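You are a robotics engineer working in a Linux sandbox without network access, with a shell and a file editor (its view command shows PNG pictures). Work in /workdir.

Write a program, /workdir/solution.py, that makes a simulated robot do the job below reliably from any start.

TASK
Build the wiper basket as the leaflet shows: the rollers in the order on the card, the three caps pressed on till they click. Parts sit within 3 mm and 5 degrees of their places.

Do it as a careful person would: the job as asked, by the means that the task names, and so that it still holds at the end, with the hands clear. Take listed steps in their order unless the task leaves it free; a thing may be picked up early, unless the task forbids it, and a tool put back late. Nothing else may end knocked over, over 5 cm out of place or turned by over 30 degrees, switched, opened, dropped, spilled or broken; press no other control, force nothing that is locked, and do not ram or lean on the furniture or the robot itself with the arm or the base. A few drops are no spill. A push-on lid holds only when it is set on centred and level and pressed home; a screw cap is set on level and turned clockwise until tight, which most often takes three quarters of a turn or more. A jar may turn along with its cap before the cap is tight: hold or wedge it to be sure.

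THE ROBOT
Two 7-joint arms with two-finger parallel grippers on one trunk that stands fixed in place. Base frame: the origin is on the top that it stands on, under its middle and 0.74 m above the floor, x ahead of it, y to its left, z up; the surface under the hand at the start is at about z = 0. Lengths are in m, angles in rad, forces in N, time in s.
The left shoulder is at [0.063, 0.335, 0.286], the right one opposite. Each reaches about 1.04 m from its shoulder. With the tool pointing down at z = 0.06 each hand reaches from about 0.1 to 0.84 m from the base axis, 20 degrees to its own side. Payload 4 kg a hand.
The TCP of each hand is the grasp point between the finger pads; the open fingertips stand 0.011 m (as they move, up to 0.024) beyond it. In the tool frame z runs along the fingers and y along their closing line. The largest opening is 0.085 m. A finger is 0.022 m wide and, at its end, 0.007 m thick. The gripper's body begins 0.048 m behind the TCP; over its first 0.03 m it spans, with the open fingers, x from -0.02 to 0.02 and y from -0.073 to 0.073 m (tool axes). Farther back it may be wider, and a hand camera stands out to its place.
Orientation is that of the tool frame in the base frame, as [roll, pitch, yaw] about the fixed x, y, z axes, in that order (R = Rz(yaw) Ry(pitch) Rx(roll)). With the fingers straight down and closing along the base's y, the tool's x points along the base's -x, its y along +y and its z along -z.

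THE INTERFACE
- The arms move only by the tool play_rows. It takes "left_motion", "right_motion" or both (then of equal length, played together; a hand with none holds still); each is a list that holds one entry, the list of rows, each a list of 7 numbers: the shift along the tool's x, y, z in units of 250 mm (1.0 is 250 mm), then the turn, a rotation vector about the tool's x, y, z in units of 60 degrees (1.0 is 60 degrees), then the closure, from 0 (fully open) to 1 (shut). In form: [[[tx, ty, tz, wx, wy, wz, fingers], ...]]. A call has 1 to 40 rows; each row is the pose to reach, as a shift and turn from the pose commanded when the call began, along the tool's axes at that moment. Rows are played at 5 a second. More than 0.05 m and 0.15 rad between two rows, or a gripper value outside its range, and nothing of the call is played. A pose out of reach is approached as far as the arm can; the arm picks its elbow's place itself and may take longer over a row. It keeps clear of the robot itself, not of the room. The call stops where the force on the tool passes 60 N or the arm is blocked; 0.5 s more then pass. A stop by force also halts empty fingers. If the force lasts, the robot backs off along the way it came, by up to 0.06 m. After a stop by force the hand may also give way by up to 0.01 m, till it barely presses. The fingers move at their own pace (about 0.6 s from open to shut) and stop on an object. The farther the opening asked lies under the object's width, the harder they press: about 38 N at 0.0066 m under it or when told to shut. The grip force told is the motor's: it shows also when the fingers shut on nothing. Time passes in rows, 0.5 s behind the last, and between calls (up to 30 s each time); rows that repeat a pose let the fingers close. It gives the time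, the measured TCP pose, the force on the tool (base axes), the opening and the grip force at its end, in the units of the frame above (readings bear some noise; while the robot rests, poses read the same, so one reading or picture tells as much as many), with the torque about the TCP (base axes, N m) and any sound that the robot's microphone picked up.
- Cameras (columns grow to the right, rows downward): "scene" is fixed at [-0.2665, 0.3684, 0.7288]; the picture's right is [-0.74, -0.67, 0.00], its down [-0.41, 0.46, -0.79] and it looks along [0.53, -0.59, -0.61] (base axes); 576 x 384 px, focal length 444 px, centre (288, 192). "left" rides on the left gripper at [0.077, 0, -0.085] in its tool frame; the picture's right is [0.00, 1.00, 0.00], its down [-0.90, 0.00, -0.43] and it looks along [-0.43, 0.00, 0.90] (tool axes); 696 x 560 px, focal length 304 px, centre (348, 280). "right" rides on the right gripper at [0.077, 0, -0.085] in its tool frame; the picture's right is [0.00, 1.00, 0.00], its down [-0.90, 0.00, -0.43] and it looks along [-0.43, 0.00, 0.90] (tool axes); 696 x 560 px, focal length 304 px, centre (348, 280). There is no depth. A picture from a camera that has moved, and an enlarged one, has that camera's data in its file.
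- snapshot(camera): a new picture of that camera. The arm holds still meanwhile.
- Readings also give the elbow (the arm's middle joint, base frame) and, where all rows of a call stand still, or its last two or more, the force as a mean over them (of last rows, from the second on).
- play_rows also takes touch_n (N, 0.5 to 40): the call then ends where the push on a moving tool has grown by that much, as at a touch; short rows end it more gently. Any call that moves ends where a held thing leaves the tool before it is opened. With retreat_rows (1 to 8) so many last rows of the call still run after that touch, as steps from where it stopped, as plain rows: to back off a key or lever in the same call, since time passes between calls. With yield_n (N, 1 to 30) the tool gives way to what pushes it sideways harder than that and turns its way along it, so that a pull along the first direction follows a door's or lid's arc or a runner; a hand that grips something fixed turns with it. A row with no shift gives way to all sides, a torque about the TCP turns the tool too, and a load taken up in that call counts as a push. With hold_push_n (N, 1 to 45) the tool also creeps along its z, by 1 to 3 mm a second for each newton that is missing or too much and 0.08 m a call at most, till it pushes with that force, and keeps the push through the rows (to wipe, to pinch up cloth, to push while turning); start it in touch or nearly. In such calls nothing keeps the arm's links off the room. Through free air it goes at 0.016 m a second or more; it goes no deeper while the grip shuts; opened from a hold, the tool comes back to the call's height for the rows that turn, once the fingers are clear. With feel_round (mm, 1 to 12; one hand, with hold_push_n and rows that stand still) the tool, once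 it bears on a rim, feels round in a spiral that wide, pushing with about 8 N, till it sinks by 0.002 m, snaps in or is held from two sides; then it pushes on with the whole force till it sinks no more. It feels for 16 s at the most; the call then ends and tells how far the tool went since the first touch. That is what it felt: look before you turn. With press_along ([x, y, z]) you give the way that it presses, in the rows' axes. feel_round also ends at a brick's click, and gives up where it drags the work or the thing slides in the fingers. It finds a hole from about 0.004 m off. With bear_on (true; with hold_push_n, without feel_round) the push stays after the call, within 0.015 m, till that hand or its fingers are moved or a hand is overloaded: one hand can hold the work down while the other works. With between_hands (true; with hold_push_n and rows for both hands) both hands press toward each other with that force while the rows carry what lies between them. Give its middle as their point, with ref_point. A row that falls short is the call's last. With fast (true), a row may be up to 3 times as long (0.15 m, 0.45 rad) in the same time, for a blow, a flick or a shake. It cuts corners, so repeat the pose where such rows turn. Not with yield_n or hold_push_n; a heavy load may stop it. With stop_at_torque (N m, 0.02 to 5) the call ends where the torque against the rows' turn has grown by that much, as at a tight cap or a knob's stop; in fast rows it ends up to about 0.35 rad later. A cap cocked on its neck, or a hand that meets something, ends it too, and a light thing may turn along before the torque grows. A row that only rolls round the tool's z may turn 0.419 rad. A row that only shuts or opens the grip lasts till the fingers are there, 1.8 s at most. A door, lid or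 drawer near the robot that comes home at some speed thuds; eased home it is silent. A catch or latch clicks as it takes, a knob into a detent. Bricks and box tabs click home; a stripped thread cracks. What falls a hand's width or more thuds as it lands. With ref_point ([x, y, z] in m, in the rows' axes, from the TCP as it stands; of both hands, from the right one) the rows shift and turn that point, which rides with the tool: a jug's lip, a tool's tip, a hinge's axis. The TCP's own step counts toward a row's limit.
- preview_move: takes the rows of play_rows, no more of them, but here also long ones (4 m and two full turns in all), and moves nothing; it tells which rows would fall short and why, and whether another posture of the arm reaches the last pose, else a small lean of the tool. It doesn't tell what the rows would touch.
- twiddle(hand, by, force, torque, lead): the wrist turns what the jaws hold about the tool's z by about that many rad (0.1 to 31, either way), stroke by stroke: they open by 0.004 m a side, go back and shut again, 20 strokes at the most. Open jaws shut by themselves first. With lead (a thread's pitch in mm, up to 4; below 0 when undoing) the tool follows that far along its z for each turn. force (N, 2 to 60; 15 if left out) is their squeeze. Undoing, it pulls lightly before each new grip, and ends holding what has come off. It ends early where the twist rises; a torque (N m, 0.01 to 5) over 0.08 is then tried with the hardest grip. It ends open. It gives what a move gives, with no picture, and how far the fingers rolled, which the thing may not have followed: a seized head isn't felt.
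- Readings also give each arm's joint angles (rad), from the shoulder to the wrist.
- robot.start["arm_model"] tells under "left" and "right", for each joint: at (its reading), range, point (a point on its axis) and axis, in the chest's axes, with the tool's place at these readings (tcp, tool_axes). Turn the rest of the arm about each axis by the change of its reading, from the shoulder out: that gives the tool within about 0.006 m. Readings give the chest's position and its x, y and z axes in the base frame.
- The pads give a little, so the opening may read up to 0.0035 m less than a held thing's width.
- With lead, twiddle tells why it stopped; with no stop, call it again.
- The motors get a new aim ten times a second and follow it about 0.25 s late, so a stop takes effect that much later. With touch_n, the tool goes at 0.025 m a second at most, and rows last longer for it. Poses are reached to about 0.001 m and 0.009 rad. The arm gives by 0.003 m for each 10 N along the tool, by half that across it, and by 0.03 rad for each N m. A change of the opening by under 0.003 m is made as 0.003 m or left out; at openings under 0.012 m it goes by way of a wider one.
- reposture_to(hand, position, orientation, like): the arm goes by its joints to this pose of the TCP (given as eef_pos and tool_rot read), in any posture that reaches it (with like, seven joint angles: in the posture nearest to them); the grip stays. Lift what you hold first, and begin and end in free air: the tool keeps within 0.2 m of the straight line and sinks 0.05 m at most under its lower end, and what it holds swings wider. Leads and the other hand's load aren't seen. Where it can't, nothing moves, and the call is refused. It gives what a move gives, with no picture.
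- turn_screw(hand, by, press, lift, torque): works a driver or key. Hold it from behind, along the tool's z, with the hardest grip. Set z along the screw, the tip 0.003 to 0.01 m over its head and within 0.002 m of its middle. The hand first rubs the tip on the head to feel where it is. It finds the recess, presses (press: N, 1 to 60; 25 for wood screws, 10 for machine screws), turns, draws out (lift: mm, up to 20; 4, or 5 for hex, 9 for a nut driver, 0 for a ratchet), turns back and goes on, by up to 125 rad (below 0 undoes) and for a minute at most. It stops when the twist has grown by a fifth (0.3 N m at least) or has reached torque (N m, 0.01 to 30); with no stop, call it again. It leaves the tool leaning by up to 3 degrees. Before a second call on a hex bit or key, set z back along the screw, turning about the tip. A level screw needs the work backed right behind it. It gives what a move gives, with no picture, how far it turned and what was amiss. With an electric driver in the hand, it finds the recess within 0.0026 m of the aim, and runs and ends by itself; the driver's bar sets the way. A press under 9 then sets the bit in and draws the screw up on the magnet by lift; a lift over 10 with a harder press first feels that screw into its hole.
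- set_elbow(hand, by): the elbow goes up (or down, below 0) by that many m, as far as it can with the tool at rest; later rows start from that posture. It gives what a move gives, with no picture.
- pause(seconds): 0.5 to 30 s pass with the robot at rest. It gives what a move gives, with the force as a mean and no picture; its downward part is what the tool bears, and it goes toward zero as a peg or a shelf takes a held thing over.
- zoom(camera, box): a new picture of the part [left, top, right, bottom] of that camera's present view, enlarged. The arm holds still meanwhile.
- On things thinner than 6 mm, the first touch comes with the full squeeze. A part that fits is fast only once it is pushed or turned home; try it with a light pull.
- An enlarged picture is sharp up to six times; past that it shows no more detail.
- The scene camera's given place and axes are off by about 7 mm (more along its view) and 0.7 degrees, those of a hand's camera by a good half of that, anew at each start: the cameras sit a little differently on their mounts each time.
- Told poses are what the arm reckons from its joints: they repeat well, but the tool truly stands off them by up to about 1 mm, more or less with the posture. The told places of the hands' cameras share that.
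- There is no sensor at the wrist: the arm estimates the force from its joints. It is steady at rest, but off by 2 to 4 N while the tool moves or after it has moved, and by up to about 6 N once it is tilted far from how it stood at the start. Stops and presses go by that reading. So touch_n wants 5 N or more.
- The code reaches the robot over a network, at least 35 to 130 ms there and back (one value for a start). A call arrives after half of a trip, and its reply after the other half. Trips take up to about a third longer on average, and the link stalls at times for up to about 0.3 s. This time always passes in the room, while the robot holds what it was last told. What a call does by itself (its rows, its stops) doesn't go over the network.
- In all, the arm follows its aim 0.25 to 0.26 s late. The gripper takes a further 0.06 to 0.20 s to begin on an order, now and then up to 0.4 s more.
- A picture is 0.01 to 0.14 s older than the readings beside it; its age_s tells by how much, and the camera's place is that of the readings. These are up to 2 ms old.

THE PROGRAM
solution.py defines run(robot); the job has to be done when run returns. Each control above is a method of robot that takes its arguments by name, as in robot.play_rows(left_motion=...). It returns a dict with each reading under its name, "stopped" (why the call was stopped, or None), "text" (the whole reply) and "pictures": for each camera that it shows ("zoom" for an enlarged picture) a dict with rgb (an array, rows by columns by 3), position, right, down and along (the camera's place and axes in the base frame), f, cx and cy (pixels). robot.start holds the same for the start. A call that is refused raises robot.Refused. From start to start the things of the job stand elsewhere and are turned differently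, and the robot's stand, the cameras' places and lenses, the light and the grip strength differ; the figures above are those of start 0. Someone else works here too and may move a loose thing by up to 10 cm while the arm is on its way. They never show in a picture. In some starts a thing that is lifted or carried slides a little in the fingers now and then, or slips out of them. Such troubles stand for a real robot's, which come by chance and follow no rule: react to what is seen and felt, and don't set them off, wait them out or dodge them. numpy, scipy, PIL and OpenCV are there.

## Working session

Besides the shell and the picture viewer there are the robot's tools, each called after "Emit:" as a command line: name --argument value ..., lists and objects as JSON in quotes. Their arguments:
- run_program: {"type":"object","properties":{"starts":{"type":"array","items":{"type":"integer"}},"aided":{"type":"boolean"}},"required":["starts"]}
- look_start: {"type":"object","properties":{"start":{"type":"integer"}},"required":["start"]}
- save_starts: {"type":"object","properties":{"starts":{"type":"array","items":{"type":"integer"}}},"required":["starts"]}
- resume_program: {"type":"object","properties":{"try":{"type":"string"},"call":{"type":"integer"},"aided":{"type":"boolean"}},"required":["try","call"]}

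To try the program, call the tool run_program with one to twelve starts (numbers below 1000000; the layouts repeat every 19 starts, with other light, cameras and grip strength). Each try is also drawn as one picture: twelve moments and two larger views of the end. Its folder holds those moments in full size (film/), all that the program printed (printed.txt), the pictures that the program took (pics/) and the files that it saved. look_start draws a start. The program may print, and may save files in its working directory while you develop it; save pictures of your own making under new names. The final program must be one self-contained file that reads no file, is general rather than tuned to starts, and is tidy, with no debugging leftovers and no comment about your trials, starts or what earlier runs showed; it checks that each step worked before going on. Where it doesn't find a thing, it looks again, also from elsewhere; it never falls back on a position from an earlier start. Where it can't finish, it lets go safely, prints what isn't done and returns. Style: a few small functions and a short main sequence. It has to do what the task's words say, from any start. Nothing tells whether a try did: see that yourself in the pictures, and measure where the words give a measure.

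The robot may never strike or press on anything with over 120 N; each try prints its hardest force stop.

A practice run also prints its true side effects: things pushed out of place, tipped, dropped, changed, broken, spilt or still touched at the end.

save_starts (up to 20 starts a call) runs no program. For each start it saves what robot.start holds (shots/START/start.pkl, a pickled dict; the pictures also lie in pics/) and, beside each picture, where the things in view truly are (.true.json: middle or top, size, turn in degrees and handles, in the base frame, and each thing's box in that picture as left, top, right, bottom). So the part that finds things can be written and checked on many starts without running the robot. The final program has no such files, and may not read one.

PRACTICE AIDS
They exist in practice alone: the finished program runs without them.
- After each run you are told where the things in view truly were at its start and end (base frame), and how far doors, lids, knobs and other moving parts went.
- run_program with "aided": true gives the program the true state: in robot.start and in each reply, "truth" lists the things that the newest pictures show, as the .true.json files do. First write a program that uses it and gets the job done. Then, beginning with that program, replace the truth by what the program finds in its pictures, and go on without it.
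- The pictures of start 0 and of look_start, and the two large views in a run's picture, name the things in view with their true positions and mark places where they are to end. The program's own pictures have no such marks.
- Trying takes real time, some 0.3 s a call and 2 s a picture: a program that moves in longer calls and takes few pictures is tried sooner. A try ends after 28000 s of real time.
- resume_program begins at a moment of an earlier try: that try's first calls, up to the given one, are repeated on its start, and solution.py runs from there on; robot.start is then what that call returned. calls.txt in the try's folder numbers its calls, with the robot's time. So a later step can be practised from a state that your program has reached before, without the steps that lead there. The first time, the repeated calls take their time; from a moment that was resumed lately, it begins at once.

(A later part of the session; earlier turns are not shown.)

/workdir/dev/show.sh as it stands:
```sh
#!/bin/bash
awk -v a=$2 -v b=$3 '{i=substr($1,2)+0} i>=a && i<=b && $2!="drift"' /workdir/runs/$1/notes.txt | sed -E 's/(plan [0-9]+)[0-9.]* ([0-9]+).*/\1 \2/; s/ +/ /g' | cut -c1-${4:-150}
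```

Emit:
run_program --starts '[200,201,202,203,204,205,206,207,208,209,210,211]'

```text
start 200: the program ran to its end; ended at 678 s after 364 calls; force stops 0; side effects: none; picture: runs/018_start200/film.png
truly, at the start (base frame, m): short black roller middle [0.219, 0.268, 0.014], turned -92.0 degrees; long white roller middle [0.133, 0.756, 0.024], turned -66.0 degrees; long white roller middle [0.152, 0.703, 0.024], turned -66.0 degrees; short black roller middle [0.213, 0.212, 0.014], turned -92.0 degrees; long white roller middle [0.179, 0.651, 0.024], turned -66.0 degrees; short black roller middle [0.215, 0.153, 0.014], turned -92.0 degrees; long white roller middle [0.183, 0.777, 0.024], turned -66.0 degrees; short black roller middle [0.273, 0.265, 0.014], turned -92.0 degrees; short black roller middle [0.275, 0.206, 0.014], turned -92.0 degrees; long white roller middle [0.21, 0.725, 0.024], turned -66.0 degrees; long white roller middle [0.229, 0.673, 0.024], turned -66.0 degrees; short black roller middle [0.27, 0.15, 0.014], turned -92.0 degrees; middle ring middle [0.389, 0.646, 0.015], turned -99.0 degrees; drive spider middle [0.127, 0.45, 0.014], turned 83.0 degrees; blue retaining cap middle [0.454, 0.094, 0.009], turned 81.0 degrees; blue retaining cap middle [0.347, 0.334, 0.009], turned 24.0 degrees
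truly, at the end (base frame, m): long white roller middle [0.288, 0.441, 0.126], turned -125.0 degrees; long white roller middle [0.288, 0.519, 0.106], turned -81.0 degrees; short black roller middle [0.287, 0.441, 0.096], turned -32.0 degrees; long white roller middle [0.288, 0.441, 0.04], turned -82.0 degrees; short black roller middle [0.355, 0.48, 0.136], turned -61.0 degrees; long white roller middle [0.355, 0.48, 0.106], turned 174.0 degrees; short black roller middle [0.287, 0.519, 0.03], turned -45.0 degrees; long white roller middle [0.287, 0.519, 0.06], turned 9.0 degrees; long white roller middle [0.356, 0.48, 0.04], turned -81.0 degrees; short black roller middle [0.287, 0.518, 0.136], turned -16.0 degrees; middle ring middle [0.31, 0.48, 0.083], turned 150.0 degrees; drive spider middle [0.305, 0.49, 0.16], turned 30.0 degrees; blue retaining cap middle [0.287, 0.441, 0.162], turned 6.0 degrees; blue retaining cap middle [0.287, 0.519, 0.162], turned 9.0 degrees; blue retaining cap middle [0.355, 0.48, 0.162], turned 131.0 degrees; roller tray middle [0.181, 0.714, 0.006], turned -66.0 degrees
done True injected 0 set down 0 troubles 0 MB 302

start 201: the program ran to its end; ended at 699 s after 383 calls; force stops 0; side effects: none; picture: runs/018_start201/film.png
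truly, at the start (base frame, m): short black roller middle [0.239, 0.308, 0.014], turned -92.0 degrees; long white roller middle [0.188, 0.739, 0.024], turned -76.0 degrees; long white roller middle [0.197, 0.683, 0.024], turned -76.0 degrees; short black roller middle [0.232, 0.252, 0.014], turned -92.0 degrees; long white roller middle [0.215, 0.627, 0.024], turned -76.0 degrees; short black roller middle [0.234, 0.193, 0.014], turned -92.0 degrees; long white roller middle [0.24, 0.75, 0.024], turned -76.0 degrees; short black roller middle [0.293, 0.304, 0.014], turned -92.0 degrees; short black roller middle [0.294, 0.245, 0.014], turned -92.0 degrees; long white roller middle [0.258, 0.694, 0.024], turned -76.0 degrees; long white roller middle [0.268, 0.639, 0.024], turned -76.0 degrees; short black roller middle [0.288, 0.19, 0.014], turned -92.0 degrees; middle ring middle [0.402, 0.66, 0.015], turned -95.0 degrees; drive spider middle [0.407, 0.284, 0.014], turned -81.0 degrees; blue retaining cap middle [0.069, 0.409, 0.009], turned -34.0 degrees; blue retaining cap middle [0.064, 0.25, 0.009], turned -85.0 degrees
truly, at the end (base frame, m): short black roller middle [0.355, 0.48, 0.07], turned -65.0 degrees; long white roller middle [0.288, 0.441, 0.126], turned -136.0 degrees; long white roller middle [0.287, 0.519, 0.106], turned -76.0 degrees; short black roller middle [0.288, 0.442, 0.096], turned -47.0 degrees; long white roller middle [0.288, 0.441, 0.04], turned 103.0 degrees; short black roller middle [0.355, 0.48, 0.136], turned -78.0 degrees; long white roller middle [0.355, 0.48, 0.106], turned 179.0 degrees; short black roller middle [0.288, 0.519, 0.03], turned -72.0 degrees; short black roller middle [0.288, 0.441, 0.07], turned -136.0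 degrees; short black roller middle [0.287, 0.519, 0.136], turned -32.0 degrees; middle ring middle [0.31, 0.48, 0.083], turned 150.0 degrees; drive spider middle [0.321, 0.48, 0.16], turned -90.0 degrees; blue retaining cap middle [0.355, 0.48, 0.162], turned -109.0 degrees; blue retaining cap middle [0.287, 0.441, 0.162], turned 34.0 degrees; blue retaining cap middle [0.287, 0.519, 0.162], turned 67.0 degrees; roller tray middle [0.227, 0.688, 0.006], turned -76.0 degrees
done True injected 0 set down 0 troubles 1 MB 298

start 202: the program ran to its end; ended at 613 s after 359 calls; force stops 0; side effects: none; picture: runs/018_start202/film.png
truly, at the start (base frame, m): short black roller middle [0.219, -0.258, 0.014], turned -97.0 degrees; long white roller middle [0.241, 0.227, 0.024], turned -127.0 degrees; short black roller middle [0.208, -0.314, 0.014], turned -97.0 degrees; short black roller middle [0.204, -0.372, 0.014], turned -97.0 degrees; long white roller middle [0.283, 0.194, 0.024], turned -127.0 degrees; short black roller middle [0.272, -0.266, 0.014], turned -97.0 degrees; short black roller middle [0.268, -0.325, 0.014], turned -97.0 degrees; long white roller middle [0.251, 0.145, 0.024], turned -127.0 degrees; long white roller middle [0.215, 0.102, 0.024], turned -127.0 degrees; short black roller middle [0.258, -0.38, 0.014], turned -97.0 degrees; middle ring middle [0.446, 0.159, 0.015], turned -86.0 degrees; drive spider middle [0.413, -0.249, 0.014], turned -72.0 degrees; blue retaining cap middle [0.455, -0.362, 0.009], turned -1.0 degrees; blue retaining cap middle [0.367, -0.398, 0.009], turned 26.0 degrees; blue retaining cap middle [0.247, -0.173, 0.009], turned 11.0 degrees; leaflet middle [0.621, 0.057, 0.133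], turned -89.0 degrees
truly, at the end (base frame, m): middle ring middle [0.36, -0.07, 0.083], turned 150.0 degrees; drive spider middle [0.372, -0.07, 0.16], turned -90.0 degrees; blue retaining cap middle [0.405, -0.07, 0.162], turned 74.0 degrees; blue retaining cap middle [0.337, -0.109, 0.162], turned 25.0 degrees; steel drip cup middle [0.25, -0.585, 0.031], turned -90.0 degrees; purple drop counter middle [0.31, -0.585, 0.028], turned -90.0 degrees; parts holder middle [0.31, -0.585, 0.013], turned -180.0 degrees
done True injected 0 set down 0 troubles 0 MB 300

start 203: the program ran to its end; ended at 638 s after 364 calls; force stops 0; side effects: none; picture: runs/018_start203/film.png
truly, at the start (base frame, m): short black roller middle [0.265, -0.261, 0.014], turned -102.0 degrees; long white roller middle [0.131, 0.113, 0.024], turned -56.0 degrees; long white roller middle [0.159, 0.064, 0.024], turned -56.0 degrees; short black roller middle [0.25, -0.315, 0.014], turned -102.0 degrees; long white roller middle [0.195, 0.018, 0.024], turned -56.0 degrees; short black roller middle [0.241, -0.373, 0.014], turned -102.0 degrees; long white roller middle [0.176, 0.142, 0.024], turned -56.0 degrees; short black roller middle [0.318, -0.274, 0.014], turned -102.0 degrees; short black roller middle [0.309, -0.332, 0.014], turned -102.0 degrees; long white roller middle [0.212, 0.096, 0.024], turned -56.0 degrees; long white roller middle [0.241, 0.048, 0.024], turned -56.0 degrees; short black roller middle [0.294, -0.386, 0.014], turned -102.0 degrees; middle ring middle [0.447, 0.131, 0.015], turned -76.0 degrees; drive spider middle [0.435, -0.229, 0.014], turned -81.0 degrees; blue retaining cap middle [0.466, -0.346, 0.009], turned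 18.0 degrees; blue retaining cap middle [0.456, -0.422, 0.009], turned -129.0 degrees
truly, at the end (base frame, m): long white roller middle [0.338, -0.108, 0.126], turned -116.0 degrees; long white roller middle [0.338, -0.031, 0.106], turned 139.0 degrees; short black roller middle [0.337, -0.108, 0.096], turned -117.0 degrees; long white roller middle [0.337, -0.109, 0.04], turned -56.0 degrees; short black roller middle [0.405, -0.07, 0.136], turned -86.0 degrees; long white roller middle [0.406, -0.07, 0.106], turned -101.0 degrees; short black roller middle [0.337, -0.031, 0.03], turned -26.0 degrees; long white roller middle [0.337, -0.031, 0.06], turned 42.0 degrees; short black roller middle [0.338, -0.031, 0.136], turned -96.0 degrees; middle ring middle [0.36, -0.07, 0.083], turned 150.0 degrees; drive spider middle [0.372, -0.07, 0.16], turned -90.0 degrees; blue retaining cap middle [0.337, -0.031, 0.162], turned 62.0 degrees; blue retaining cap middle [0.405, -0.07, 0.162], turned -37.0 degrees; blue retaining cap middle [0.337, -0.109, 0.162], turned 63.0 degrees; steel drip cup middle [0.25, -0.585, 0.031], turned -90.0 degrees; purple drop counter middle [0.31, -0.585, 0.028], turned -90.0 degrees
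done True injected 0 set down 0 troubles 0 MB 304

start 204: the program ran to its end; ended at 794 s after 359 calls; force stops 0; side effects: none; picture: runs/018_start204/film.png
truly, at the start (base frame, m): short black roller middle [0.204, 0.071, 0.014], turned -90.0 degrees; long white roller middle [0.266, 0.523, 0.024], turned -96.0 degrees; long white roller middle [0.256, 0.468, 0.024], turned -96.0 degrees; short black roller middle [0.2, 0.015, 0.014], turned -90.0 degrees; long white roller middle [0.253, 0.409, 0.024], turned -96.0 degrees; short black roller middle [0.204, -0.044, 0.014], turned -90.0 degrees; long white roller middle [0.32, 0.516, 0.024], turned -96.0 degrees; short black roller middle [0.258, 0.07, 0.014], turned -90.0 degrees; short black roller middle [0.262, 0.011, 0.014], turned -90.0 degrees; long white roller middle [0.317, 0.457, 0.024], turned -96.0 degrees; long white roller middle [0.307, 0.402, 0.024], turned -96.0 degrees; short black roller middle [0.258, -0.045, 0.014], turned -90.0 degrees; middle ring middle [0.449, 0.471, 0.015], turned -79.0 degrees; drive spider middle [0.405, -0.007, 0.014], turned -115.0 degrees; blue retaining cap middle [0.307, -0.126, 0.009], turned 53.0 degrees; blue retaining cap middle [0.378, -0.146, 0.009], turned 12.0 degrees
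truly, at the end (base frame, m): short black roller middle [0.405, 0.229, 0.07], turned -58.0 degrees; long white roller middle [0.266, 0.523, 0.024], turned -96.0 degrees; long white roller middle [0.337, 0.269, 0.106], turned -111.0 degrees; short black roller middle [0.338, 0.191, 0.096], turned -136.0 degrees; long white roller middle [0.337, 0.191, 0.04], turned -142.0 degrees; short black roller middle [0.08, 0.05, 0.01], turned -138.0 degrees; long white roller middle [0.405, 0.23, 0.106], turned -97.0 degrees; short black roller middle [0.337, 0.269, 0.03], turned -76.0 degrees; short black roller middle [0.338, 0.191, 0.07], turned 144.0 degrees; long white roller middle [0.337, 0.269, 0.06], turned -52.0 degrees; long white roller middle [0.406, 0.23, 0.04], turned -125.0 degrees; short black roller middle [0.337, 0.269, 0.136], turned -30.0 degrees; middle ring middle [0.36, 0.23, 0.083], turned 150.0 degrees; drive spider middle [0.405, -0.007, 0.014], turned -115.0 degrees; blue retaining cap middle [0.307, -0.126, 0.009], turned 53.0 degrees; blue retaining cap middle [0.32, -0.165, 0.009], turned -93.0 degrees
Not done: no further black roller is to be found. Only the first 11 of the 17 parts are on the base.
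done False injected 0 set down 0 troubles 8 MB 299

start 205: the program ran to its end; ended at 689 s after 374 calls; force stops 0; side effects: none; picture: runs/018_start205/film.png
truly, at the start (base frame, m): short black roller middle [0.192, 0.065, 0.014], turned -74.0 degrees; long white roller middle [0.231, 0.479, 0.024], turned -79.0 degrees; long white roller middle [0.238, 0.423, 0.024], turned -79.0 degrees; short black roller middle [0.204, 0.01, 0.014], turned -74.0 degrees; long white roller middle [0.252, 0.366, 0.024], turned -79.0 degrees; short black roller middle [0.225, -0.045, 0.014], turned -74.0 degrees; long white roller middle [0.284, 0.488, 0.024], turned -79.0 degrees; short black roller middle [0.244, 0.08, 0.014], turned -74.0 degrees; short black roller middle [0.264, 0.024, 0.014], turned -74.0 degrees; long white roller middle [0.299, 0.431, 0.024], turned -79.0 degrees; long white roller middle [0.306, 0.375, 0.024], turned -79.0 degrees; short black roller middle [0.277, -0.03, 0.014], turned -74.0 degrees; middle ring middle [0.441, 0.474, 0.015], turned -91.0 degrees; drive spider middle [0.445, 0.081, 0.014], turned 78.0 degrees; blue retaining cap middle [0.207, 0.234, 0.009], turned 6.0 degrees; blue retaining cap middle [0.232, -0.169, 0.009], turned 136.0 degrees
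truly, at the end (base frame, m): short black roller middle [0.338, 0.191, 0.07], turned -89.0 degrees; long white roller middle [0.337, 0.191, 0.126], turned -92.0 degrees; long white roller middle [0.337, 0.269, 0.106], turned -78.0 degrees; short black roller middle [0.338, 0.191, 0.096], turned -118.0 degrees; long white roller middle [0.338, 0.191, 0.04], turned 131.0 degrees; short black roller middle [0.406, 0.23, 0.136], turned 1.0 degrees; long white roller middle [0.405, 0.23, 0.106], turned -79.0 degrees; short black roller middle [0.338, 0.269, 0.03], turned -41.0 degrees; long white roller middle [0.337, 0.269, 0.06], turned -20.0 degrees; long white roller middle [0.405, 0.229, 0.04], turned -34.0 degrees; short black roller middle [0.338, 0.269, 0.136], turned -13.0 degrees; middle ring middle [0.36, 0.23, 0.083], turned 150.0 degrees; drive spider middle [0.355, 0.239, 0.16], turned 30.0 degrees; blue retaining cap middle [0.337, 0.269, 0.162], turned 20.0 degrees; blue retaining cap middle [0.337, 0.191, 0.162], turned -179.0 degrees; blue retaining cap middle [0.405, 0.23, 0.162], turned 132.0 degrees
done True injected 0 set down 0 troubles 0 MB 306

start 206: the program ran to its end; ended at 649 s after 365 calls; force stops 0; side effects: none; picture: runs/018_start206/film.png
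truly, at the start (base frame, m): short black roller middle [0.177, 0.195, 0.014], turned -90.0 degrees; long white roller middle [0.265, 0.606, 0.024], turned -107.0 degrees; long white roller middle [0.245, 0.553, 0.024], turned -107.0 degrees; short black roller middle [0.173, 0.139, 0.014], turned -90.0 degrees; long white roller middle [0.231, 0.496, 0.024], turned -107.0 degrees; short black roller middle [0.176, 0.08, 0.014], turned -90.0 degrees; long white roller middle [0.316, 0.589, 0.024], turned -107.0 degrees; short black roller middle [0.231, 0.193, 0.014], turned -90.0 degrees; short black roller middle [0.234, 0.135, 0.014], turned -90.0 degrees; long white roller middle [0.303, 0.532, 0.024], turned -107.0 degrees; long white roller middle [0.283, 0.479, 0.024], turned -107.0 degrees; short black roller middle [0.23, 0.079, 0.014], turned -90.0 degrees; middle ring middle [0.448, 0.544, 0.015], turned -102.0 degrees; drive spider middle [0.445, 0.184, 0.014], turned -71.0 degrees; blue retaining cap middle [0.382, 0.02, 0.009], turned 119.0 degrees; blue retaining cap middle [0.305, 0.043, 0.009], turned -123.0 degrees
truly, at the end (base frame, m): long white roller middle [0.337, 0.291, 0.126], turned 151.0 degrees; long white roller middle [0.337, 0.369, 0.106], turned -99.0 degrees; short black roller middle [0.338, 0.291, 0.096], turned -60.0 degrees; long white roller middle [0.337, 0.369, 0.06], turned -153.0 degrees; short black roller middle [0.406, 0.33, 0.136], turned -75.0 degrees; long white roller middle [0.404, 0.33, 0.106], turned -105.0 degrees; short black roller middle [0.338, 0.369, 0.03], turned -69.0 degrees; long white roller middle [0.338, 0.291, 0.04], turned -151.0 degrees; short black roller middle [0.338, 0.369, 0.136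], turned -60.0 degrees; middle ring middle [0.36, 0.33, 0.083], turned 150.0 degrees; drive spider middle [0.354, 0.34, 0.16], turned 30.0 degrees; blue retaining cap middle [0.405, 0.33, 0.162], turned 150.0 degrees; blue retaining cap middle [0.337, 0.369, 0.162], turned -78.0 degrees; blue retaining cap middle [0.337, 0.291, 0.162], turned 135.0 degrees
done True injected 0 set down 0 troubles 0 MB 299

start 207: the program ran to its end; ended at 616 s after 362 calls; force stops 0; side effects: none; picture: runs/018_start207/film.png
truly, at the start (base frame, m): short black roller middle [0.281, 0.263, 0.014], turned -90.0 degrees; long white roller middle [0.276, 0.747, 0.024], turned -90.0 degrees; long white roller middle [0.272, 0.691, 0.024], turned -90.0 degrees; short black roller middle [0.277, 0.207, 0.014], turned -90.0 degrees; long white roller middle [0.276, 0.632, 0.024], turned -90.0 degrees; short black roller middle [0.281, 0.148, 0.014], turned -90.0 degrees; long white roller middle [0.33, 0.746, 0.024], turned -90.0 degrees; short black roller middle [0.335, 0.262, 0.014], turned -90.0 degrees; short black roller middle [0.339, 0.203, 0.014], turned -90.0 degrees; long white roller middle [0.334, 0.688, 0.024], turned -90.0 degrees; long white roller middle [0.331, 0.632, 0.024], turned -90.0 degrees; short black roller middle [0.335, 0.147, 0.014], turned -90.0 degrees; middle ring middle [0.452, 0.664, 0.015], turned -99.0 degrees; drive spider middle [0.455, 0.254, 0.014], turned -91.0 degrees; blue retaining cap middle [0.439, 0.161, 0.009], turned 121.0 degrees; blue retaining cap middle [0.138, 0.158, 0.009], turned -68.0 degrees
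truly, at the end (base frame, m): short black roller middle [0.406, 0.43, 0.07], turned -44.0 degrees; long white roller middle [0.338, 0.391, 0.126], turned -149.0 degrees; long white roller middle [0.338, 0.468, 0.106], turned -149.0 degrees; short black roller middle [0.338, 0.391, 0.096], turned -60.0 degrees; long white roller middle [0.337, 0.391, 0.04], turned -89.0 degrees; short black roller middle [0.406, 0.43, 0.136], turned -75.0 degrees; long white roller middle [0.405, 0.429, 0.106], turned -179.0 degrees; short black roller middle [0.337, 0.469, 0.03], turned -38.0 degrees; long white roller middle [0.337, 0.469, 0.06], turned 31.0 degrees; long white roller middle [0.406, 0.43, 0.04], turned -104.0 degrees; short black roller middle [0.338, 0.469, 0.136], turned -60.0 degrees; middle ring middle [0.36, 0.43, 0.083], turned 150.0 degrees; drive spider middle [0.372, 0.43, 0.16], turned -90.0 degrees; blue retaining cap middle [0.405, 0.43, 0.162], turned -162.0 degrees; blue retaining cap middle [0.337, 0.391, 0.162], turned -99.0 degrees; blue retaining cap middle [0.337, 0.469, 0.162], turned -67.0 degrees
done True injected 0 set down 0 troubles 0 MB 298

start 208: the program ran to its end; ended at 698 s after 382 calls; force stops 0; side effects: none; picture: runs/018_start208/film.png
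truly, at the start (base frame, m): short black roller middle [0.167, -0.279, 0.014], turned -87.0 degrees; long white roller middle [0.206, 0.115, 0.024], turned -129.0 degrees; long white roller middle [0.168, 0.074, 0.024], turned -129.0 degrees; short black roller middle [0.166, -0.336, 0.014], turned -87.0 degrees; long white roller middle [0.134, 0.026, 0.024], turned -129.0 degrees; short black roller middle [0.173, -0.394, 0.014], turned -87.0 degrees; long white roller middle [0.247, 0.08, 0.024], turned -129.0 degrees; short black roller middle [0.222, -0.278, 0.014], turned -87.0 degrees; short black roller middle [0.228, -0.336, 0.014], turned -87.0 degrees; long white roller middle [0.213, 0.033, 0.024], turned -129.0 degrees; long white roller middle [0.175, -0.009, 0.024], turned -129.0 degrees; short black roller middle [0.228, -0.392, 0.014], turned -87.0 degrees; middle ring middle [0.382, 0.116, 0.015], turned -96.0 degrees; drive spider middle [0.393, -0.347, 0.014], turned -72.0 degrees; blue retaining cap middle [0.258, -0.52, 0.009], turned -130.0 degrees; blue retaining cap middle [0.393, -0.544, 0.009], turned -170.0 degrees
truly, at the end (base frame, m): long white roller middle [0.288, -0.158, 0.126], turned -174.0 degrees; long white roller middle [0.355, -0.121, 0.106], turned 157.0 degrees; short black roller middle [0.287, -0.158, 0.096], turned -85.0 degrees; long white roller middle [0.287, -0.081, 0.106], turned -41.0 degrees; long white roller middle [0.287, -0.081, 0.06], turned -22.0 degrees; short black roller middle [0.287, -0.081, 0.03], turned -15.0 degrees; long white roller middle [0.288, -0.159, 0.04], turned -144.0 degrees; short black roller middle [0.287, -0.081, 0.136], turned -42.0 degrees; middle ring middle [0.31, -0.119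, 0.083], turned 150.0 degrees; drive spider middle [0.305, -0.11, 0.16], turned 30.0 degrees; blue retaining cap middle [0.355, -0.12, 0.162], turned -40.0 degrees; blue retaining cap middle [0.287, -0.159, 0.162], turned 175.0 degrees; blue retaining cap middle [0.287, -0.081, 0.162], turned -145.0 degrees; steel drip cup middle [0.2, -0.635, 0.031], turned -90.0 degrees; purple drop counter middle [0.26, -0.635, 0.028], turned -90.0 degrees; square post middle [0.32, -0.635, 0.062], turned -90.0 degrees
done True injected 0 set down 0 troubles 1 MB 299

start 209: the program ran to its end; ended at 664 s after 370 calls; force stops 0; side effects: none; picture: runs/018_start209/film.png
truly, at the start (base frame, m): short black roller middle [0.177, -0.286, 0.014], turned -90.0 degrees; long white roller middle [0.236, 0.189, 0.024], turned -121.0 degrees; long white roller middle [0.203, 0.143, 0.024], turned -121.0 degrees; short black roller middle [0.173, -0.342, 0.014], turned -90.0 degrees; long white roller middle [0.177, 0.091, 0.024], turned -121.0 degrees; short black roller middle [0.177, -0.401, 0.014], turned -90.0 degrees; long white roller middle [0.281, 0.16, 0.024], turned -121.0 degrees; short black roller middle [0.231, -0.287, 0.014], turned -90.0 degrees; short black roller middle [0.235, -0.346, 0.014], turned -90.0 degrees; long white roller middle [0.254, 0.108, 0.024], turned -121.0 degrees; long white roller middle [0.223, 0.062, 0.024], turned -121.0 degrees; short black roller middle [0.232, -0.401, 0.014], turned -90.0 degrees; middle ring middle [0.41, 0.065, 0.015], turned -90.0 degrees; drive spider middle [0.406, -0.201, 0.014], turned 1.0 degrees; blue retaining cap middle [0.186, -0.21, 0.009], turned -67.0 degrees; blue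 retaining cap middle [0.401, -0.501, 0.009], turned 0.0 degrees
truly, at the end (base frame, m): long white roller middle [0.287, -0.159, 0.126], turned -136.0 degrees; short black roller middle [0.287, -0.159, 0.096], turned -76.0 degrees; long white roller middle [0.288, -0.081, 0.06], turned 59.0 degrees; long white roller middle [0.288, -0.081, 0.106], turned 28.0 degrees; short black roller middle [0.287, -0.081, 0.03], turned 21.0 degrees; short black roller middle [0.288, -0.158, 0.07], turned -151.0 degrees; long white roller middle [0.288, -0.159, 0.04], turned -136.0 degrees; short black roller middle [0.287, -0.081, 0.136], turned -30.0 degrees; middle ring middle [0.31, -0.12, 0.083], turned 150.0 degrees; drive spider middle [0.305, -0.111, 0.16], turned 30.0 degrees; blue retaining cap middle [0.287, -0.081, 0.162], turned -53.0 degrees; blue retaining cap middle [0.287, -0.159, 0.162], turned -15.0 degrees; blue retaining cap middle [0.355, -0.12, 0.162], turned 0.0 degrees; steel drip cup middle [0.2, -0.635, 0.031], turned -90.0 degrees; purple drop counter middle [0.26, -0.635, 0.028], turned -90.0 degrees; square post middle [0.32, -0.635, 0.062], turned -90.0 degrees
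done True injected 0 set down 0 troubles 1 MB 315

start 210: the program ran to its end; ended at 623 s after 360 calls; force stops 0; side effects: none; picture: runs/018_start210/film.png
truly, at the start (base frame, m): short black roller middle [0.181, -0.26, 0.014], turned -80.0 degrees; long white roller middle [0.176, 0.236, 0.024], turned -72.0 degrees; long white roller middle [0.189, 0.182, 0.024], turned -72.0 degrees; short black roller middle [0.187, -0.316, 0.014], turned -80.0 degrees; long white roller middle [0.211, 0.127, 0.024], turned -72.0 degrees; short black roller middle [0.201, -0.373, 0.014], turned -80.0 degrees; long white roller middle [0.228, 0.252, 0.024], turned -72.0 degrees; short black roller middle [0.234, -0.252, 0.014], turned -80.0 degrees; short black roller middle [0.248, -0.309, 0.014], turned -80.0 degrees; long white roller middle [0.249, 0.197, 0.024], turned -72.0 degrees; long white roller middle [0.263, 0.143, 0.024], turned -72.0 degrees; short black roller middle [0.255, -0.364, 0.014], turned -80.0 degrees; middle ring middle [0.398, 0.172, 0.015], turned -86.0 degrees; drive spider middle [0.406, -0.258, 0.014], turned -84.0 degrees; blue retaining cap middle [0.151, -0.124, 0.009], turned 89.0 degrees; blue retaining cap middle [0.422, -0.14, 0.009], turned 74.0 degrees
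truly, at the end (base frame, m): short black roller middle [0.355, -0.07, 0.07], turned -95.0 degrees; long white roller middle [0.288, -0.109, 0.126], turned -102.0 degrees; long white roller middle [0.288, -0.031, 0.106], turned 122.0 degrees; short black roller middle [0.288, -0.109, 0.096], turned -80.0 degrees; long white roller middle [0.287, -0.109, 0.04], turned -73.0 degrees; long white roller middle [0.356, -0.07, 0.106], turned -87.0 degrees; short black roller middle [0.287, -0.031, 0.03], turned 18.0 degrees; short black roller middle [0.287, -0.109, 0.07], turned -154.0 degrees; long white roller middle [0.288, -0.031, 0.06], turned 92.0 degrees; long white roller middle [0.356, -0.07, 0.04], turned -101.0 degrees; short black roller middle [0.288, -0.032, 0.136], turned -35.0 degrees; middle ring middle [0.311, -0.07, 0.083], turned 150.0 degrees; drive spider middle [0.322, -0.07, 0.16], turned -90.0 degrees; blue retaining cap middle [0.287, -0.109, 0.162], turned 1.0 degrees; blue retaining cap middle [0.355, -0.07, 0.162], turned 149.0 degrees; blue retaining cap middle [0.287, -0.031, 0.162], turned 16.0 degrees
done True injected 0 set down 0 troubles 0 MB 301

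start 211: the program ran to its end; ended at 678 s after 381 calls; force stops 0; side effects: none; picture: runs/018_start211/film.png
truly, at the start (base frame, m): short black roller middle [0.17, 0.239, 0.014], turned -95.0 degrees; long white roller middle [0.18, 0.651, 0.024], turned -83.0 degrees; long white roller middle [0.183, 0.595, 0.024], turned -83.0 degrees; short black roller middle [0.161, 0.183, 0.014], turned -95.0 degrees; long white roller middle [0.194, 0.537, 0.024], turned -83.0 degrees; short black roller middle [0.16, 0.124, 0.014], turned -95.0 degrees; long white roller middle [0.234, 0.657, 0.024], turned -83.0 degrees; short black roller middle [0.224, 0.232, 0.014], turned -95.0 degrees; short black roller middle [0.222, 0.174, 0.014], turned -95.0 degrees; long white roller middle [0.244, 0.599, 0.024], turned -83.0 degrees; long white roller middle [0.248, 0.543, 0.024], turned -83.0 degrees; short black roller middle [0.214, 0.118, 0.014], turned -95.0 degrees; middle ring middle [0.372, 0.585, 0.015], turned -81.0 degrees; drive spider middle [0.39, 0.152, 0.014], turned -77.0 degrees; blue retaining cap middle [0.335, 0.037, 0.009], turned 24.0 degrees; blue retaining cap middle [0.284, -0.025, 0.009], turned -110.0 degrees
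truly, at the end (base frame, m): long white roller middle [0.287, 0.341, 0.126], turned -172.0 degrees; middle ring middle [0.31, 0.38, 0.083], turned 150.0 degrees; drive spider middle [0.305, 0.39, 0.16], turned 30.0 degrees; blue retaining cap middle [0.287, 0.419, 0.162], turned 114.0 degrees; blue retaining cap middle [0.287, 0.341, 0.162], turned -81.0 degrees; blue retaining cap middle [0.355, 0.38, 0.162], turned 159.0 degrees; roller tray middle [0.214, 0.597, 0.006], turned -83.0 degrees
done True injected 0 set down 0 troubles 0 MB 290
```

```bash
cd /workdir/dev; grep -E "TROUBLE|EVENT.*left the" ../runs/018_start204/notes.txt | cut -c1-100; for s in 201 208 209; do grep TROUBLE ../runs/018_start$s/notes.txt | cut -c1-100; done; i=$(grep -m1 TROUBLE ../runs/018_start204/notes.txt | sed -E 's/^\[([0-9]+)\].*/\1/'); ./show.sh 018_start204 $((i-8)) $((i+6)) 260; ./show.sh 018_start204 255 290 130 | tr '\n' ';' | cut -c1-2500
```

```text
[116] TROUBLE the fingers missed the black roller
[255]   EVENT play_rows 488.6 thud stopped in row 6 (left hand): the held thing left the tool; the c
[255] TROUBLE the part slipped from the fingers
[258] TROUBLE out of reach
[262] TROUBLE out of reach
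[266] TROUBLE out of reach
[344] TROUBLE out of reach
[349] TROUBLE out of reach
[353] TROUBLE out of reach
[101] TROUBLE the fingers missed the white roller
[298] TROUBLE the fingers missed the cap
[56] TROUBLE the white roller is not where it was
[111] confirm black roller False [0.2044 0.0707 0.004 ] 0.0 0.6491
[113] confirm black roller True [0.2044 0.0712 0.004 ] 0.0 0.5319
[115] gripped 0.0 [-1.9 0.7 0.7]
[116] TROUBLE the fingers missed the black roller
[117] plan 0 12
[120] loose wr(320,515)0.75 wr(267,523)0.61 wr(256,468)0.51 mr(449,470)0.86 c(319,-166)0.75 c(307,-128)0.74 c(378,-147)0.71 s(395,-3)0.79 br(267,69)0.77 br(261,12)0.77 br(200,15)0.76 br(258,-45)0.76 br(204,-44)0.76
[120] plan 9 14
[255] EVENT play_rows 488.6 thud stopped in row 6 (left hand): the held thing left the tool; the commanded pose is now the measure;[255] TROUBLE the part slipped from the fingers;[255] plan 0 10;[258] loose wr(267,523)0.61 c(319,-166)0.75 c(307,-128)0.74 c(378,-147)0.71 s(395,-3)0.79 br(80,50)0.55 wr(336,-25)0.55;[258] plan 161 37;[258] plan 170 12;[258] plan 169 36;[258] plan 174 11;[258] plan 173 35;[258] plan 172 60;[258] TROUBLE out of reach;[258] plan 1 20;[262] loose wr(267,523)0.61 c(319,-166)0.75 c(307,-128)0.74 c(378,-147)0.71 wr(336,-25)0.55 s(394,-4)0.81 br(80,48)0.58;[262] plan 166 13;[262] plan 165 37;[262] plan 174 12;[262] plan 173 36;[262] plan 179 11;[262] plan 178 35;[262] TROUBLE out of reach;[262] plan 4 8;[266] loose wr(267,523)0.61 c(319,-166)0.75 c(307,-128)0.74 c(378,-147)0.71 wr(336,-25)0.55 s(394,-4)0.81 br(79,51)0.75;[266] plan 162 37;[266] plan 170 12;[266] plan 169 36;[266] plan 174 11;[266] plan 173 35;[266] plan 172 60;[266] TROUBLE out of reach;[266] plan 5 18;[270] loose wr(267,523)0.61 c(319,-166)0.75 c(307,-128)0.74 c(378,-147)0.71 wr(336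,-25)0.55 s(394,-4)0.81 br(79,49)0.62;[270] plan 0 22;[273] loose wr(267,523)0.61 c(319,-166)0.75 c(307,-128)0.74 c(378,-147)0.71 wr(336,-25)0.55 s(394,-4)0.81 br(79,49)0.62;[273] plan 0 1;[276] loose c(319,-166)0.75 c(307,-128)0.74 c(378,-147)0.71 wr(336,-25)0.55 s(394,-4)0.81 br(79,49)0.62 wr(268,522)0.74;[276] plan 0 20;[279] loose c(319,-166)0.75 wr(336,-25)0.55 s(394,-4)0.81 br(79,49)0.62 wr(268,522)0.74 c(307,-127)0.75 c(377,-148)0.72;[279] plan 0 21;[282] loose c(319,-166)0.75 wr(336,-25)0.55 br(79,49)0.62 wr(268,522)0.74 c(378,-147)0.75 c(307,-127)0.75 s(394,-3)0.84;[282] plan 0 8;[287] loose c(319,-166)0.75 wr(336,-25)0.55 br(79,49)0.62 wr(268,522)0.74 c(378,-147)0.75 c(307,-127)0.75 s(394,-3)0.84;[287] plan 0 5;[290] loose c(319,-166)0.75 wr(336,-25)0.55 br(79,49)0.62 c(378,-147)0.75 c(307,-127)0.75 s(394,-3)0.84 wr(267,523)0.81;[290] plan 7 16;
```

```bash
cd /workdir/dev; ls; wc -l src/*.py wrap.py; cat build.sh; cat src/a_head.py src/b_parts.py
```

```text
a1.py
a10.py
a11.py
a12.py
a2.py
a3.py
a4.py
a5.py
a6.py
a7.py
a8.py
a9.py
an.py
bases.pkl
build.sh
c2.py
cal0_left.pkl
cast.pkl
cast.py
cb.py
cb2.py
cb3.py
cb4.py
drop.py
ds.pkl
ds.py
ds2.py
ds3.py
ds4.py
e1.py
e2.py
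e3.py
e4.py
e5.py
e6.py
e7.py
e8.py
e9.py
ed.py
fl.out
fl.pkl
fl.py
fl2.py
fl3.py
fl4.py
fl5.pkl
fl5.py
fl6.pkl
fl6.py
fl7.py
fl8.py
flc.pkl
kin0.py
lib0.py
mock.py
mont.py
oe.py
oe2.py
pl.py
pl2.py
pl3.py
pl4.py
pl5.py
prof.py
rows.pkl
show.sh
src
src_009
src_011
t.py
t2.py
tt.py
tv.py
util.py
v1.py
v2.py
v3.py
vis0.py
wb.py
wbk.pkl
wbk.py
wbk2.py
wbk3.py
wrap.py
  132 src/a_head.py
  114 src/b_parts.py
  127 src/c_view.py
  183 src/d_arm.py
  129 src/e_bench.py
  144 src/f_look.py
  203 src/g_job.py
   54 wrap.py
 1086 total
#!/bin/sh
cd /workdir/dev && cat src/*.py wrap.py > ../solution.py && python3 -m py_compile ../solution.py && wc -l ../solution.py
"""Builds the wiper basket: lower rollers, middle ring, upper rollers, spider, caps.

Poses are 4 x 4 matrices in the base frame. A part's own frame lies in the middle of its foot, z up.
"""
from contextlib import suppress
from dataclasses import dataclass
from functools import cache, cached_property, lru_cache
from itertools import permutations, product
from typing import NamedTuple

import cv2
import numpy as np
from numpy import pi, radians
from numpy.linalg import inv, norm
from scipy.optimize import least_squares
from scipy.spatial.transform import Rotation

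ROD_CIRCLE, ROD_TOP, FIRST_SEAT = 0.045, 0.1645, 0.020
THIRDS, AROUND = radians([0, 120, 240]), radians(np.arange(0, 360, 15))
PINCH = 0.012            # from the TCP to the spot of the pads that holds a part
PAD = 0.0175             # the least height of that spot when the hand leans
FULL_OPENING = 0.0853
TRAVEL_HEIGHT = 0.26     # a held part clears the rods when the TCP is this high
CARD_LEAN = radians(30)
TILES = [(x + shift, y + shift, 0) for shift in (0, 0.1) for y in (0, -0.22, 0.22, -0.44, 0.44, -0.66)
         for x in (-0.19, 0.03)]      # where the table is searched, from the base
STANDS = [(0.02, 0, 0.075, 0.135), (-0.06, 0, 0.07, 1.0),      # x, y, radius and top of the robot's own posts
          (0.063, 0.335, 0.05, 0.36), (0.063, -0.335, 0.05, 0.36)]
BLUE = np.array([-1, 0, 1])
SLIPPED = 'the part slipped from the fingers'


class Trouble(Exception):
    """A step did not work out."""


# ---------------------------------------------------------------- geometry

def pose(position=(0, 0, 0), rotvec=(0, 0, 0)):
    """One pose or a stack of them."""
    position, turn = np.asarray(position, float), Rotation.from_rotvec(rotvec).as_matrix()
    T = np.zeros(np.broadcast_shapes(position.shape[:-1], turn.shape[:-2]) + (4, 4))
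    T[..., :3, :3], T[..., :3, 3], T[..., 3, 3] = turn, position, 1
    return T


def spun(yaw, position=(0, 0, 0)):
    return pose(position, np.multiply.outer(yaw, [0, 0, 1.0]))


def raised(T, height):
    return pose([0, 0, height]) @ T


def lifted(T):
    """The pose from which a hand comes straight down to T."""
    height = np.clip(TRAVEL_HEIGHT - T[..., 2, 3], 0, 0.07)
    return pose(np.multiply.outer(height, [0, 0, 1.0])) @ T


def between(a, b, share):
    change = inv(a) @ b
    return a @ pose(share * place(change), share * rotvec_of(change))


def place(T):
    return T[..., :3, 3]


def yaw_of(T):
    return np.arctan2(T[..., 1, 0], T[..., 0, 0])


def rotvec_of(T):
    return Rotation.from_matrix(T[..., :3, :3]).as_rotvec()


def carry(T, points):
    return points @ np.swapaxes(T[..., :3, :3], -1, -2) + T[..., None, :3, 3]


def polar(radius, angle, z=0.0):
    return np.stack(np.broadcast_arrays(radius * np.cos(angle), radius * np.sin(angle), z), -1)


def leaning(lean):
    """The tool with its pinch at the origin and its fingers leaning toward +x, camera uppermost."""
    return pose(rotvec=[0, -lean, 0]) @ pose(rotvec=[pi, 0, 0]) @ pose([0, 0, -PINCH])


def circle(radius, z, centre=(0, 0), count=32):
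    """A piece of outline: pairs of points that lie close together on an edge."""
    angle = np.linspace(0, 2 * pi, count, endpoint=False) - pi / 2
    return np.stack([polar(radius, angle, z), polar(radius, angle + 0.01, z)], 1) + [*centre, 0]


def line(a, b, count=12):
    share = np.linspace(0, 1, count)[:, None, None] + [[0], [0.01]]
    return a + share * np.subtract(b, a)


def threefold(*pieces):
    return np.concatenate([carry(spun(angle), np.concatenate(pieces)) for angle in THIRDS])


def hand_blocks(opening):
    """The hand as convex blocks in the tool frame, each given by two rectangles (x0, x1, y0, y1, z)."""
    y, tip = opening / 2, 0.0245 - 1.85 * opening ** 2
    finger = [[(-.011, .011, y, y + .007, tip), (-.011, .011, y, y + .017, tip - .036)],
              [(-.015, .015, y, y + .024, tip - .036), (-.02, .02, .006, .064 + .1 * y, -.07)]]
    other = [[(x0, x1, -y0, -y1, z) for x0, x1, y0, y1, z in block] for block in finger]
    body = [[(-.018, .018, -.03, .03, -.048), (-.038, .038, -.045, .045, -.1)],
            [(-.056, -.03, -.02, .02, -.08), (-.056, -.03, -.02, .02, -.122)],
            [(-.04, .04, -.04, .04, -.1), (-.047, .047, -.047, .047, -.35)],
            [(.064, .1, -.016, .016, -.086), (.04, .104, -.016, .016, -.122)],
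            [(.04, .095, -.048, .048, -.138), (.04, .095, -.048, .048, -.165)]]
    return np.array([[[[(r[i], r[j], r[4]) for i in (0, 1)] for j in (2, 3)] for r in block]
                     for block in finger + other + body])


@cache
def hand_points(opening):
    """Points spread over the faces of the hand's blocks, equally many for any opening."""
    points = []
    for block, usual in zip(hand_blocks(opening), hand_blocks(0.035)):
        shares = [np.linspace(0, 1, min(12, 2 + int(norm(np.diff(usual, axis=k), axis=-1).max() / 0.009)))
                  for k in range(3)]
        grid = np.einsum('ai,bj,ck,ijkd->abcd', *[np.c_[1 - s, s] for s in shares], block)
        grid[1:-1, 1:-1, 1:-1] = np.nan
        points.append(grid[np.isfinite(grid[..., 0])])
    return np.concatenate(points)


# ---------------------------------------------------------------- parts

class Grasp(NamedTuple):
    pose: np.ndarray              # of the tool, in the part's frame
    width: float                  # between the fingers
    toll: float = 0.0             # how much it is disliked
    tumbles: bool = False         # whether it serves to turn a fallen part by a right angle


@dataclass(eq=False)
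class Kind:
    """A kind of part in one way of lying."""
    name: str
    height: float                 # of its round top face, or of its axis if it lies on its side
    rims: tuple                   # radii of that face's edges
    rests: float = 0.0            # the height of its foot where it waits
    details: np.ndarray = None    # further edges, which tell how it is turned
    bulk: tuple = ()              # upright cylinders (x, y, radius, height) that enclose it
    grasps: tuple = ()
    fallen: tuple = ()            # the kinds that it becomes when it topples
    gripped: list = None          # the edges that show best in the hand, if they are not its outline

    @cached_property
    def outline(self):
        return np.concatenate([*self.rounds, *([] if self.details is None else [self.details])])

    @cached_property
    def rounds(self):
        return [circle(r, self.height, count=24 + int(700 * r)) for r in self.rims]

    @cached_property
    def marks(self):
        """The outlines by which it is first spotted from above."""
        return [np.concatenate(self.rounds)] if self.rims else [carry(spun(a), self.details) for a in AROUND[:12]]


def on_side(name, length, width, rests, ribs, taper=0.0):
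    """A cylinder that lies along x, its foot ahead. It is ribbed, or else tapered at its head and shaded lengthwise."""
    r, half = width / 2 - 0.0004 * (ribs > 1), length / 2
    pieces = [circle(r - taper, half)[2:15], circle(r, -half)[2:15],
              *(circle(r, z, count=24)[3:10] for z in np.linspace(-half, half, ribs + 1)[1:-1]),
              *(line((0, y, -half), (0, y, half - taper), 2 + int(length / 0.002)) for y in (r, -r))]
    for side in (1, -1) if taper else ():
        pieces += [line((0, side * r, half - taper), (0, side * (r - taper), half), 4),
                   line(*polar(r, side * 0.6, np.array([-0.6, 0.6]) * half), 7)]
    edges = carry(pose([0, 0, r], [0, -pi / 2, 0]), np.concatenate(pieces))
    slanted = pose([half - max(PAD, 0.7 * length), 0, PAD]) @ leaning(pi / 4)
    grasps = [Grasp(spun(yaw) @ slanted, width, tumbles=True) for yaw in (0, pi)[:1 if taper else 2]]
    for lean, turns in product(radians([0, 22, 45]), range(4)):
        pinch = 0.002 + 0.0114 * np.cos(lean) + 0.011 * np.sin(lean)
        grasps.append(Grasp(spun(turns * pi / 2, [0, 0, pinch]) @ leaning(lean), (width, length)[turns % 2], 7))
    bulk = [(x, 0, width / 2, width) for x in np.linspace(-0.7 * half, 0.7 * half, 4)]
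    return Kind(f'fallen {name}', r, (), rests, edges, bulk, grasps)


def standing(name, height, rims, rests, width, pinch, details=None, arms=(), **more):
    """A part that is held by a round body, best at a lean of 40 degrees: the camera is then straight above it."""
    grasps = [Grasp(spun(yaw, [0, 0, pinch]) @ leaning(lean), width, toll)
              for lean, toll in zip(radians([40, 31, 52]), (0, 4, 9)) for yaw in AROUND]
    return Kind(name, height, rims, rests, details, [(0, 0, width / 2, height), *arms], grasps, **more)


def roller(name, length, pinch):
    fallen = on_side(name, length, 0.024, 0.004, round(length / 0.005))
    gripped = [circle(0.01115, length), circle(0.00555, length, count=27), circle(0.00455, 0.001)]
    return standing(name, length, (0.0118, 0.0047), 0.004, 0.024, pinch, fallen=(fallen,), gripped=gripped)


ROD_TIPS = threefold(circle(0.0033, ROD_TOP, (ROD_CIRCLE, 0)))
PLATE = np.array([(x * 0.077, y * 0.079, 0.0135) for x, y in ((1, 1), (-1, 1), (-1, -1), (1, -1))])
BASE = Kind('base', FIRST_SEAT, (0.0357, 0.0545), details=np.concatenate([
    *map(line, PLATE, np.roll(PLATE, 1, 0), [24] * 4), ROD_TIPS,
    *(circle(0.00465, 0.016, np.sign(corner[:2]) * [0.066, 0.068], 20) for corner in PLATE),
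    threefold(circle(0.0065, 0.0135, (0.066, 0), 20), circle(0.00465, 0.028, (-0.063, 0), 20))]))
WHITE, BLACK = roller('white roller', 0.04, 0.037), roller('black roller', 0.02, 0.0185)
UPENDED_CAP = Kind('upended cap', 0.017, (0.009, 0.0045), 0.0, None, [(0, 0, 0.009, 0.017)], [
    Grasp(spun(yaw) @ pose([0.009 - PAD, 0, PAD]) @ leaning(pi / 4), 0.018, tumbles=True) for yaw in AROUND])
CAP = standing('cap', 0.017, (0.008,), 0.0, 0.018, 0.0185, gripped=[circle(0.007, 0.017), circle(0.009, 0.015)],
               fallen=(UPENDED_CAP, on_side('cap', 0.017, 0.018, 0.0, 1, 0.002)))
RING = Kind('middle ring', 0.006, (0.03565, 0.05425), 0.012, threefold(circle(0.00505, 0.006, (ROD_CIRCLE, 0))),
            [(0, 0, 0.055, 0.006)], [Grasp(spun(third) @ spun(yaw, [-0.0447, 0, 0.005]) @ leaning(0), 0.0207)
                                     for third in THIRDS for yaw in (pi / 2, -pi / 2)])
SPIDER = standing('spider', 0.028, (0.01155, 0.0057), 0.0, 0.024, 0.025, threefold(
    circle(0.0052, 0.006, (ROD_CIRCLE, 0)), circle(0.0095, 0.006, (ROD_CIRCLE, 0))[:17],
    *(line((0.045, y * 0.0095, 0.006), (0.018, y * 0.0118, 0.006)) for y in (1, -1))),
    [(*polar(radius, angle)[:2], 0.011, 0.006) for radius in (0.02, 0.032, 0.044) for angle in THIRDS])
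UPRIGHT = RING, SPIDER, WHITE, BLACK, CAP
SLANTED, TUMBLED = (pose([0, 0, PAD]) @ leaning(lean) for lean in (pi / 4, -pi / 4))    # a right angle apart

COLUMNS = np.array([0.0595, 0, -0.0595])
SHEET = pose([0, 0, 0.028], [0, CARD_LEAN - pi / 2, 0])    # the card's face: x up from its middle dot, y to the left
CARD = carry(SHEET, np.concatenate([piece for y in COLUMNS for piece in (
    circle(0.014, 0, (0, y)), *(line((0.03, y + side, 0), (0.2, y + side, 0)) for side in (0.0187, -0.0187)))]))


@dataclass(eq=False)
class Part:
    kind: Kind
    pose: np.ndarray
    match: float = 0.0

    def gap(self, T):
        return norm((place(self.pose) - place(T))[:2])

    def posts(self):
        """Upright cylinders (x, y, radius, top) that enclose it."""
        bulk = np.array(self.kind.bulk)
        x, y, top = carry(self.pose, bulk[:, [0, 1, 3]]).T
        return np.c_[x, y, bulk[:, 2], top]

    def covers(self, other):
        posts = self.posts()
        return (norm(posts[:, :2] - place(other.pose)[:2], axis=1) < posts[:, 2] + 0.006).any()
```

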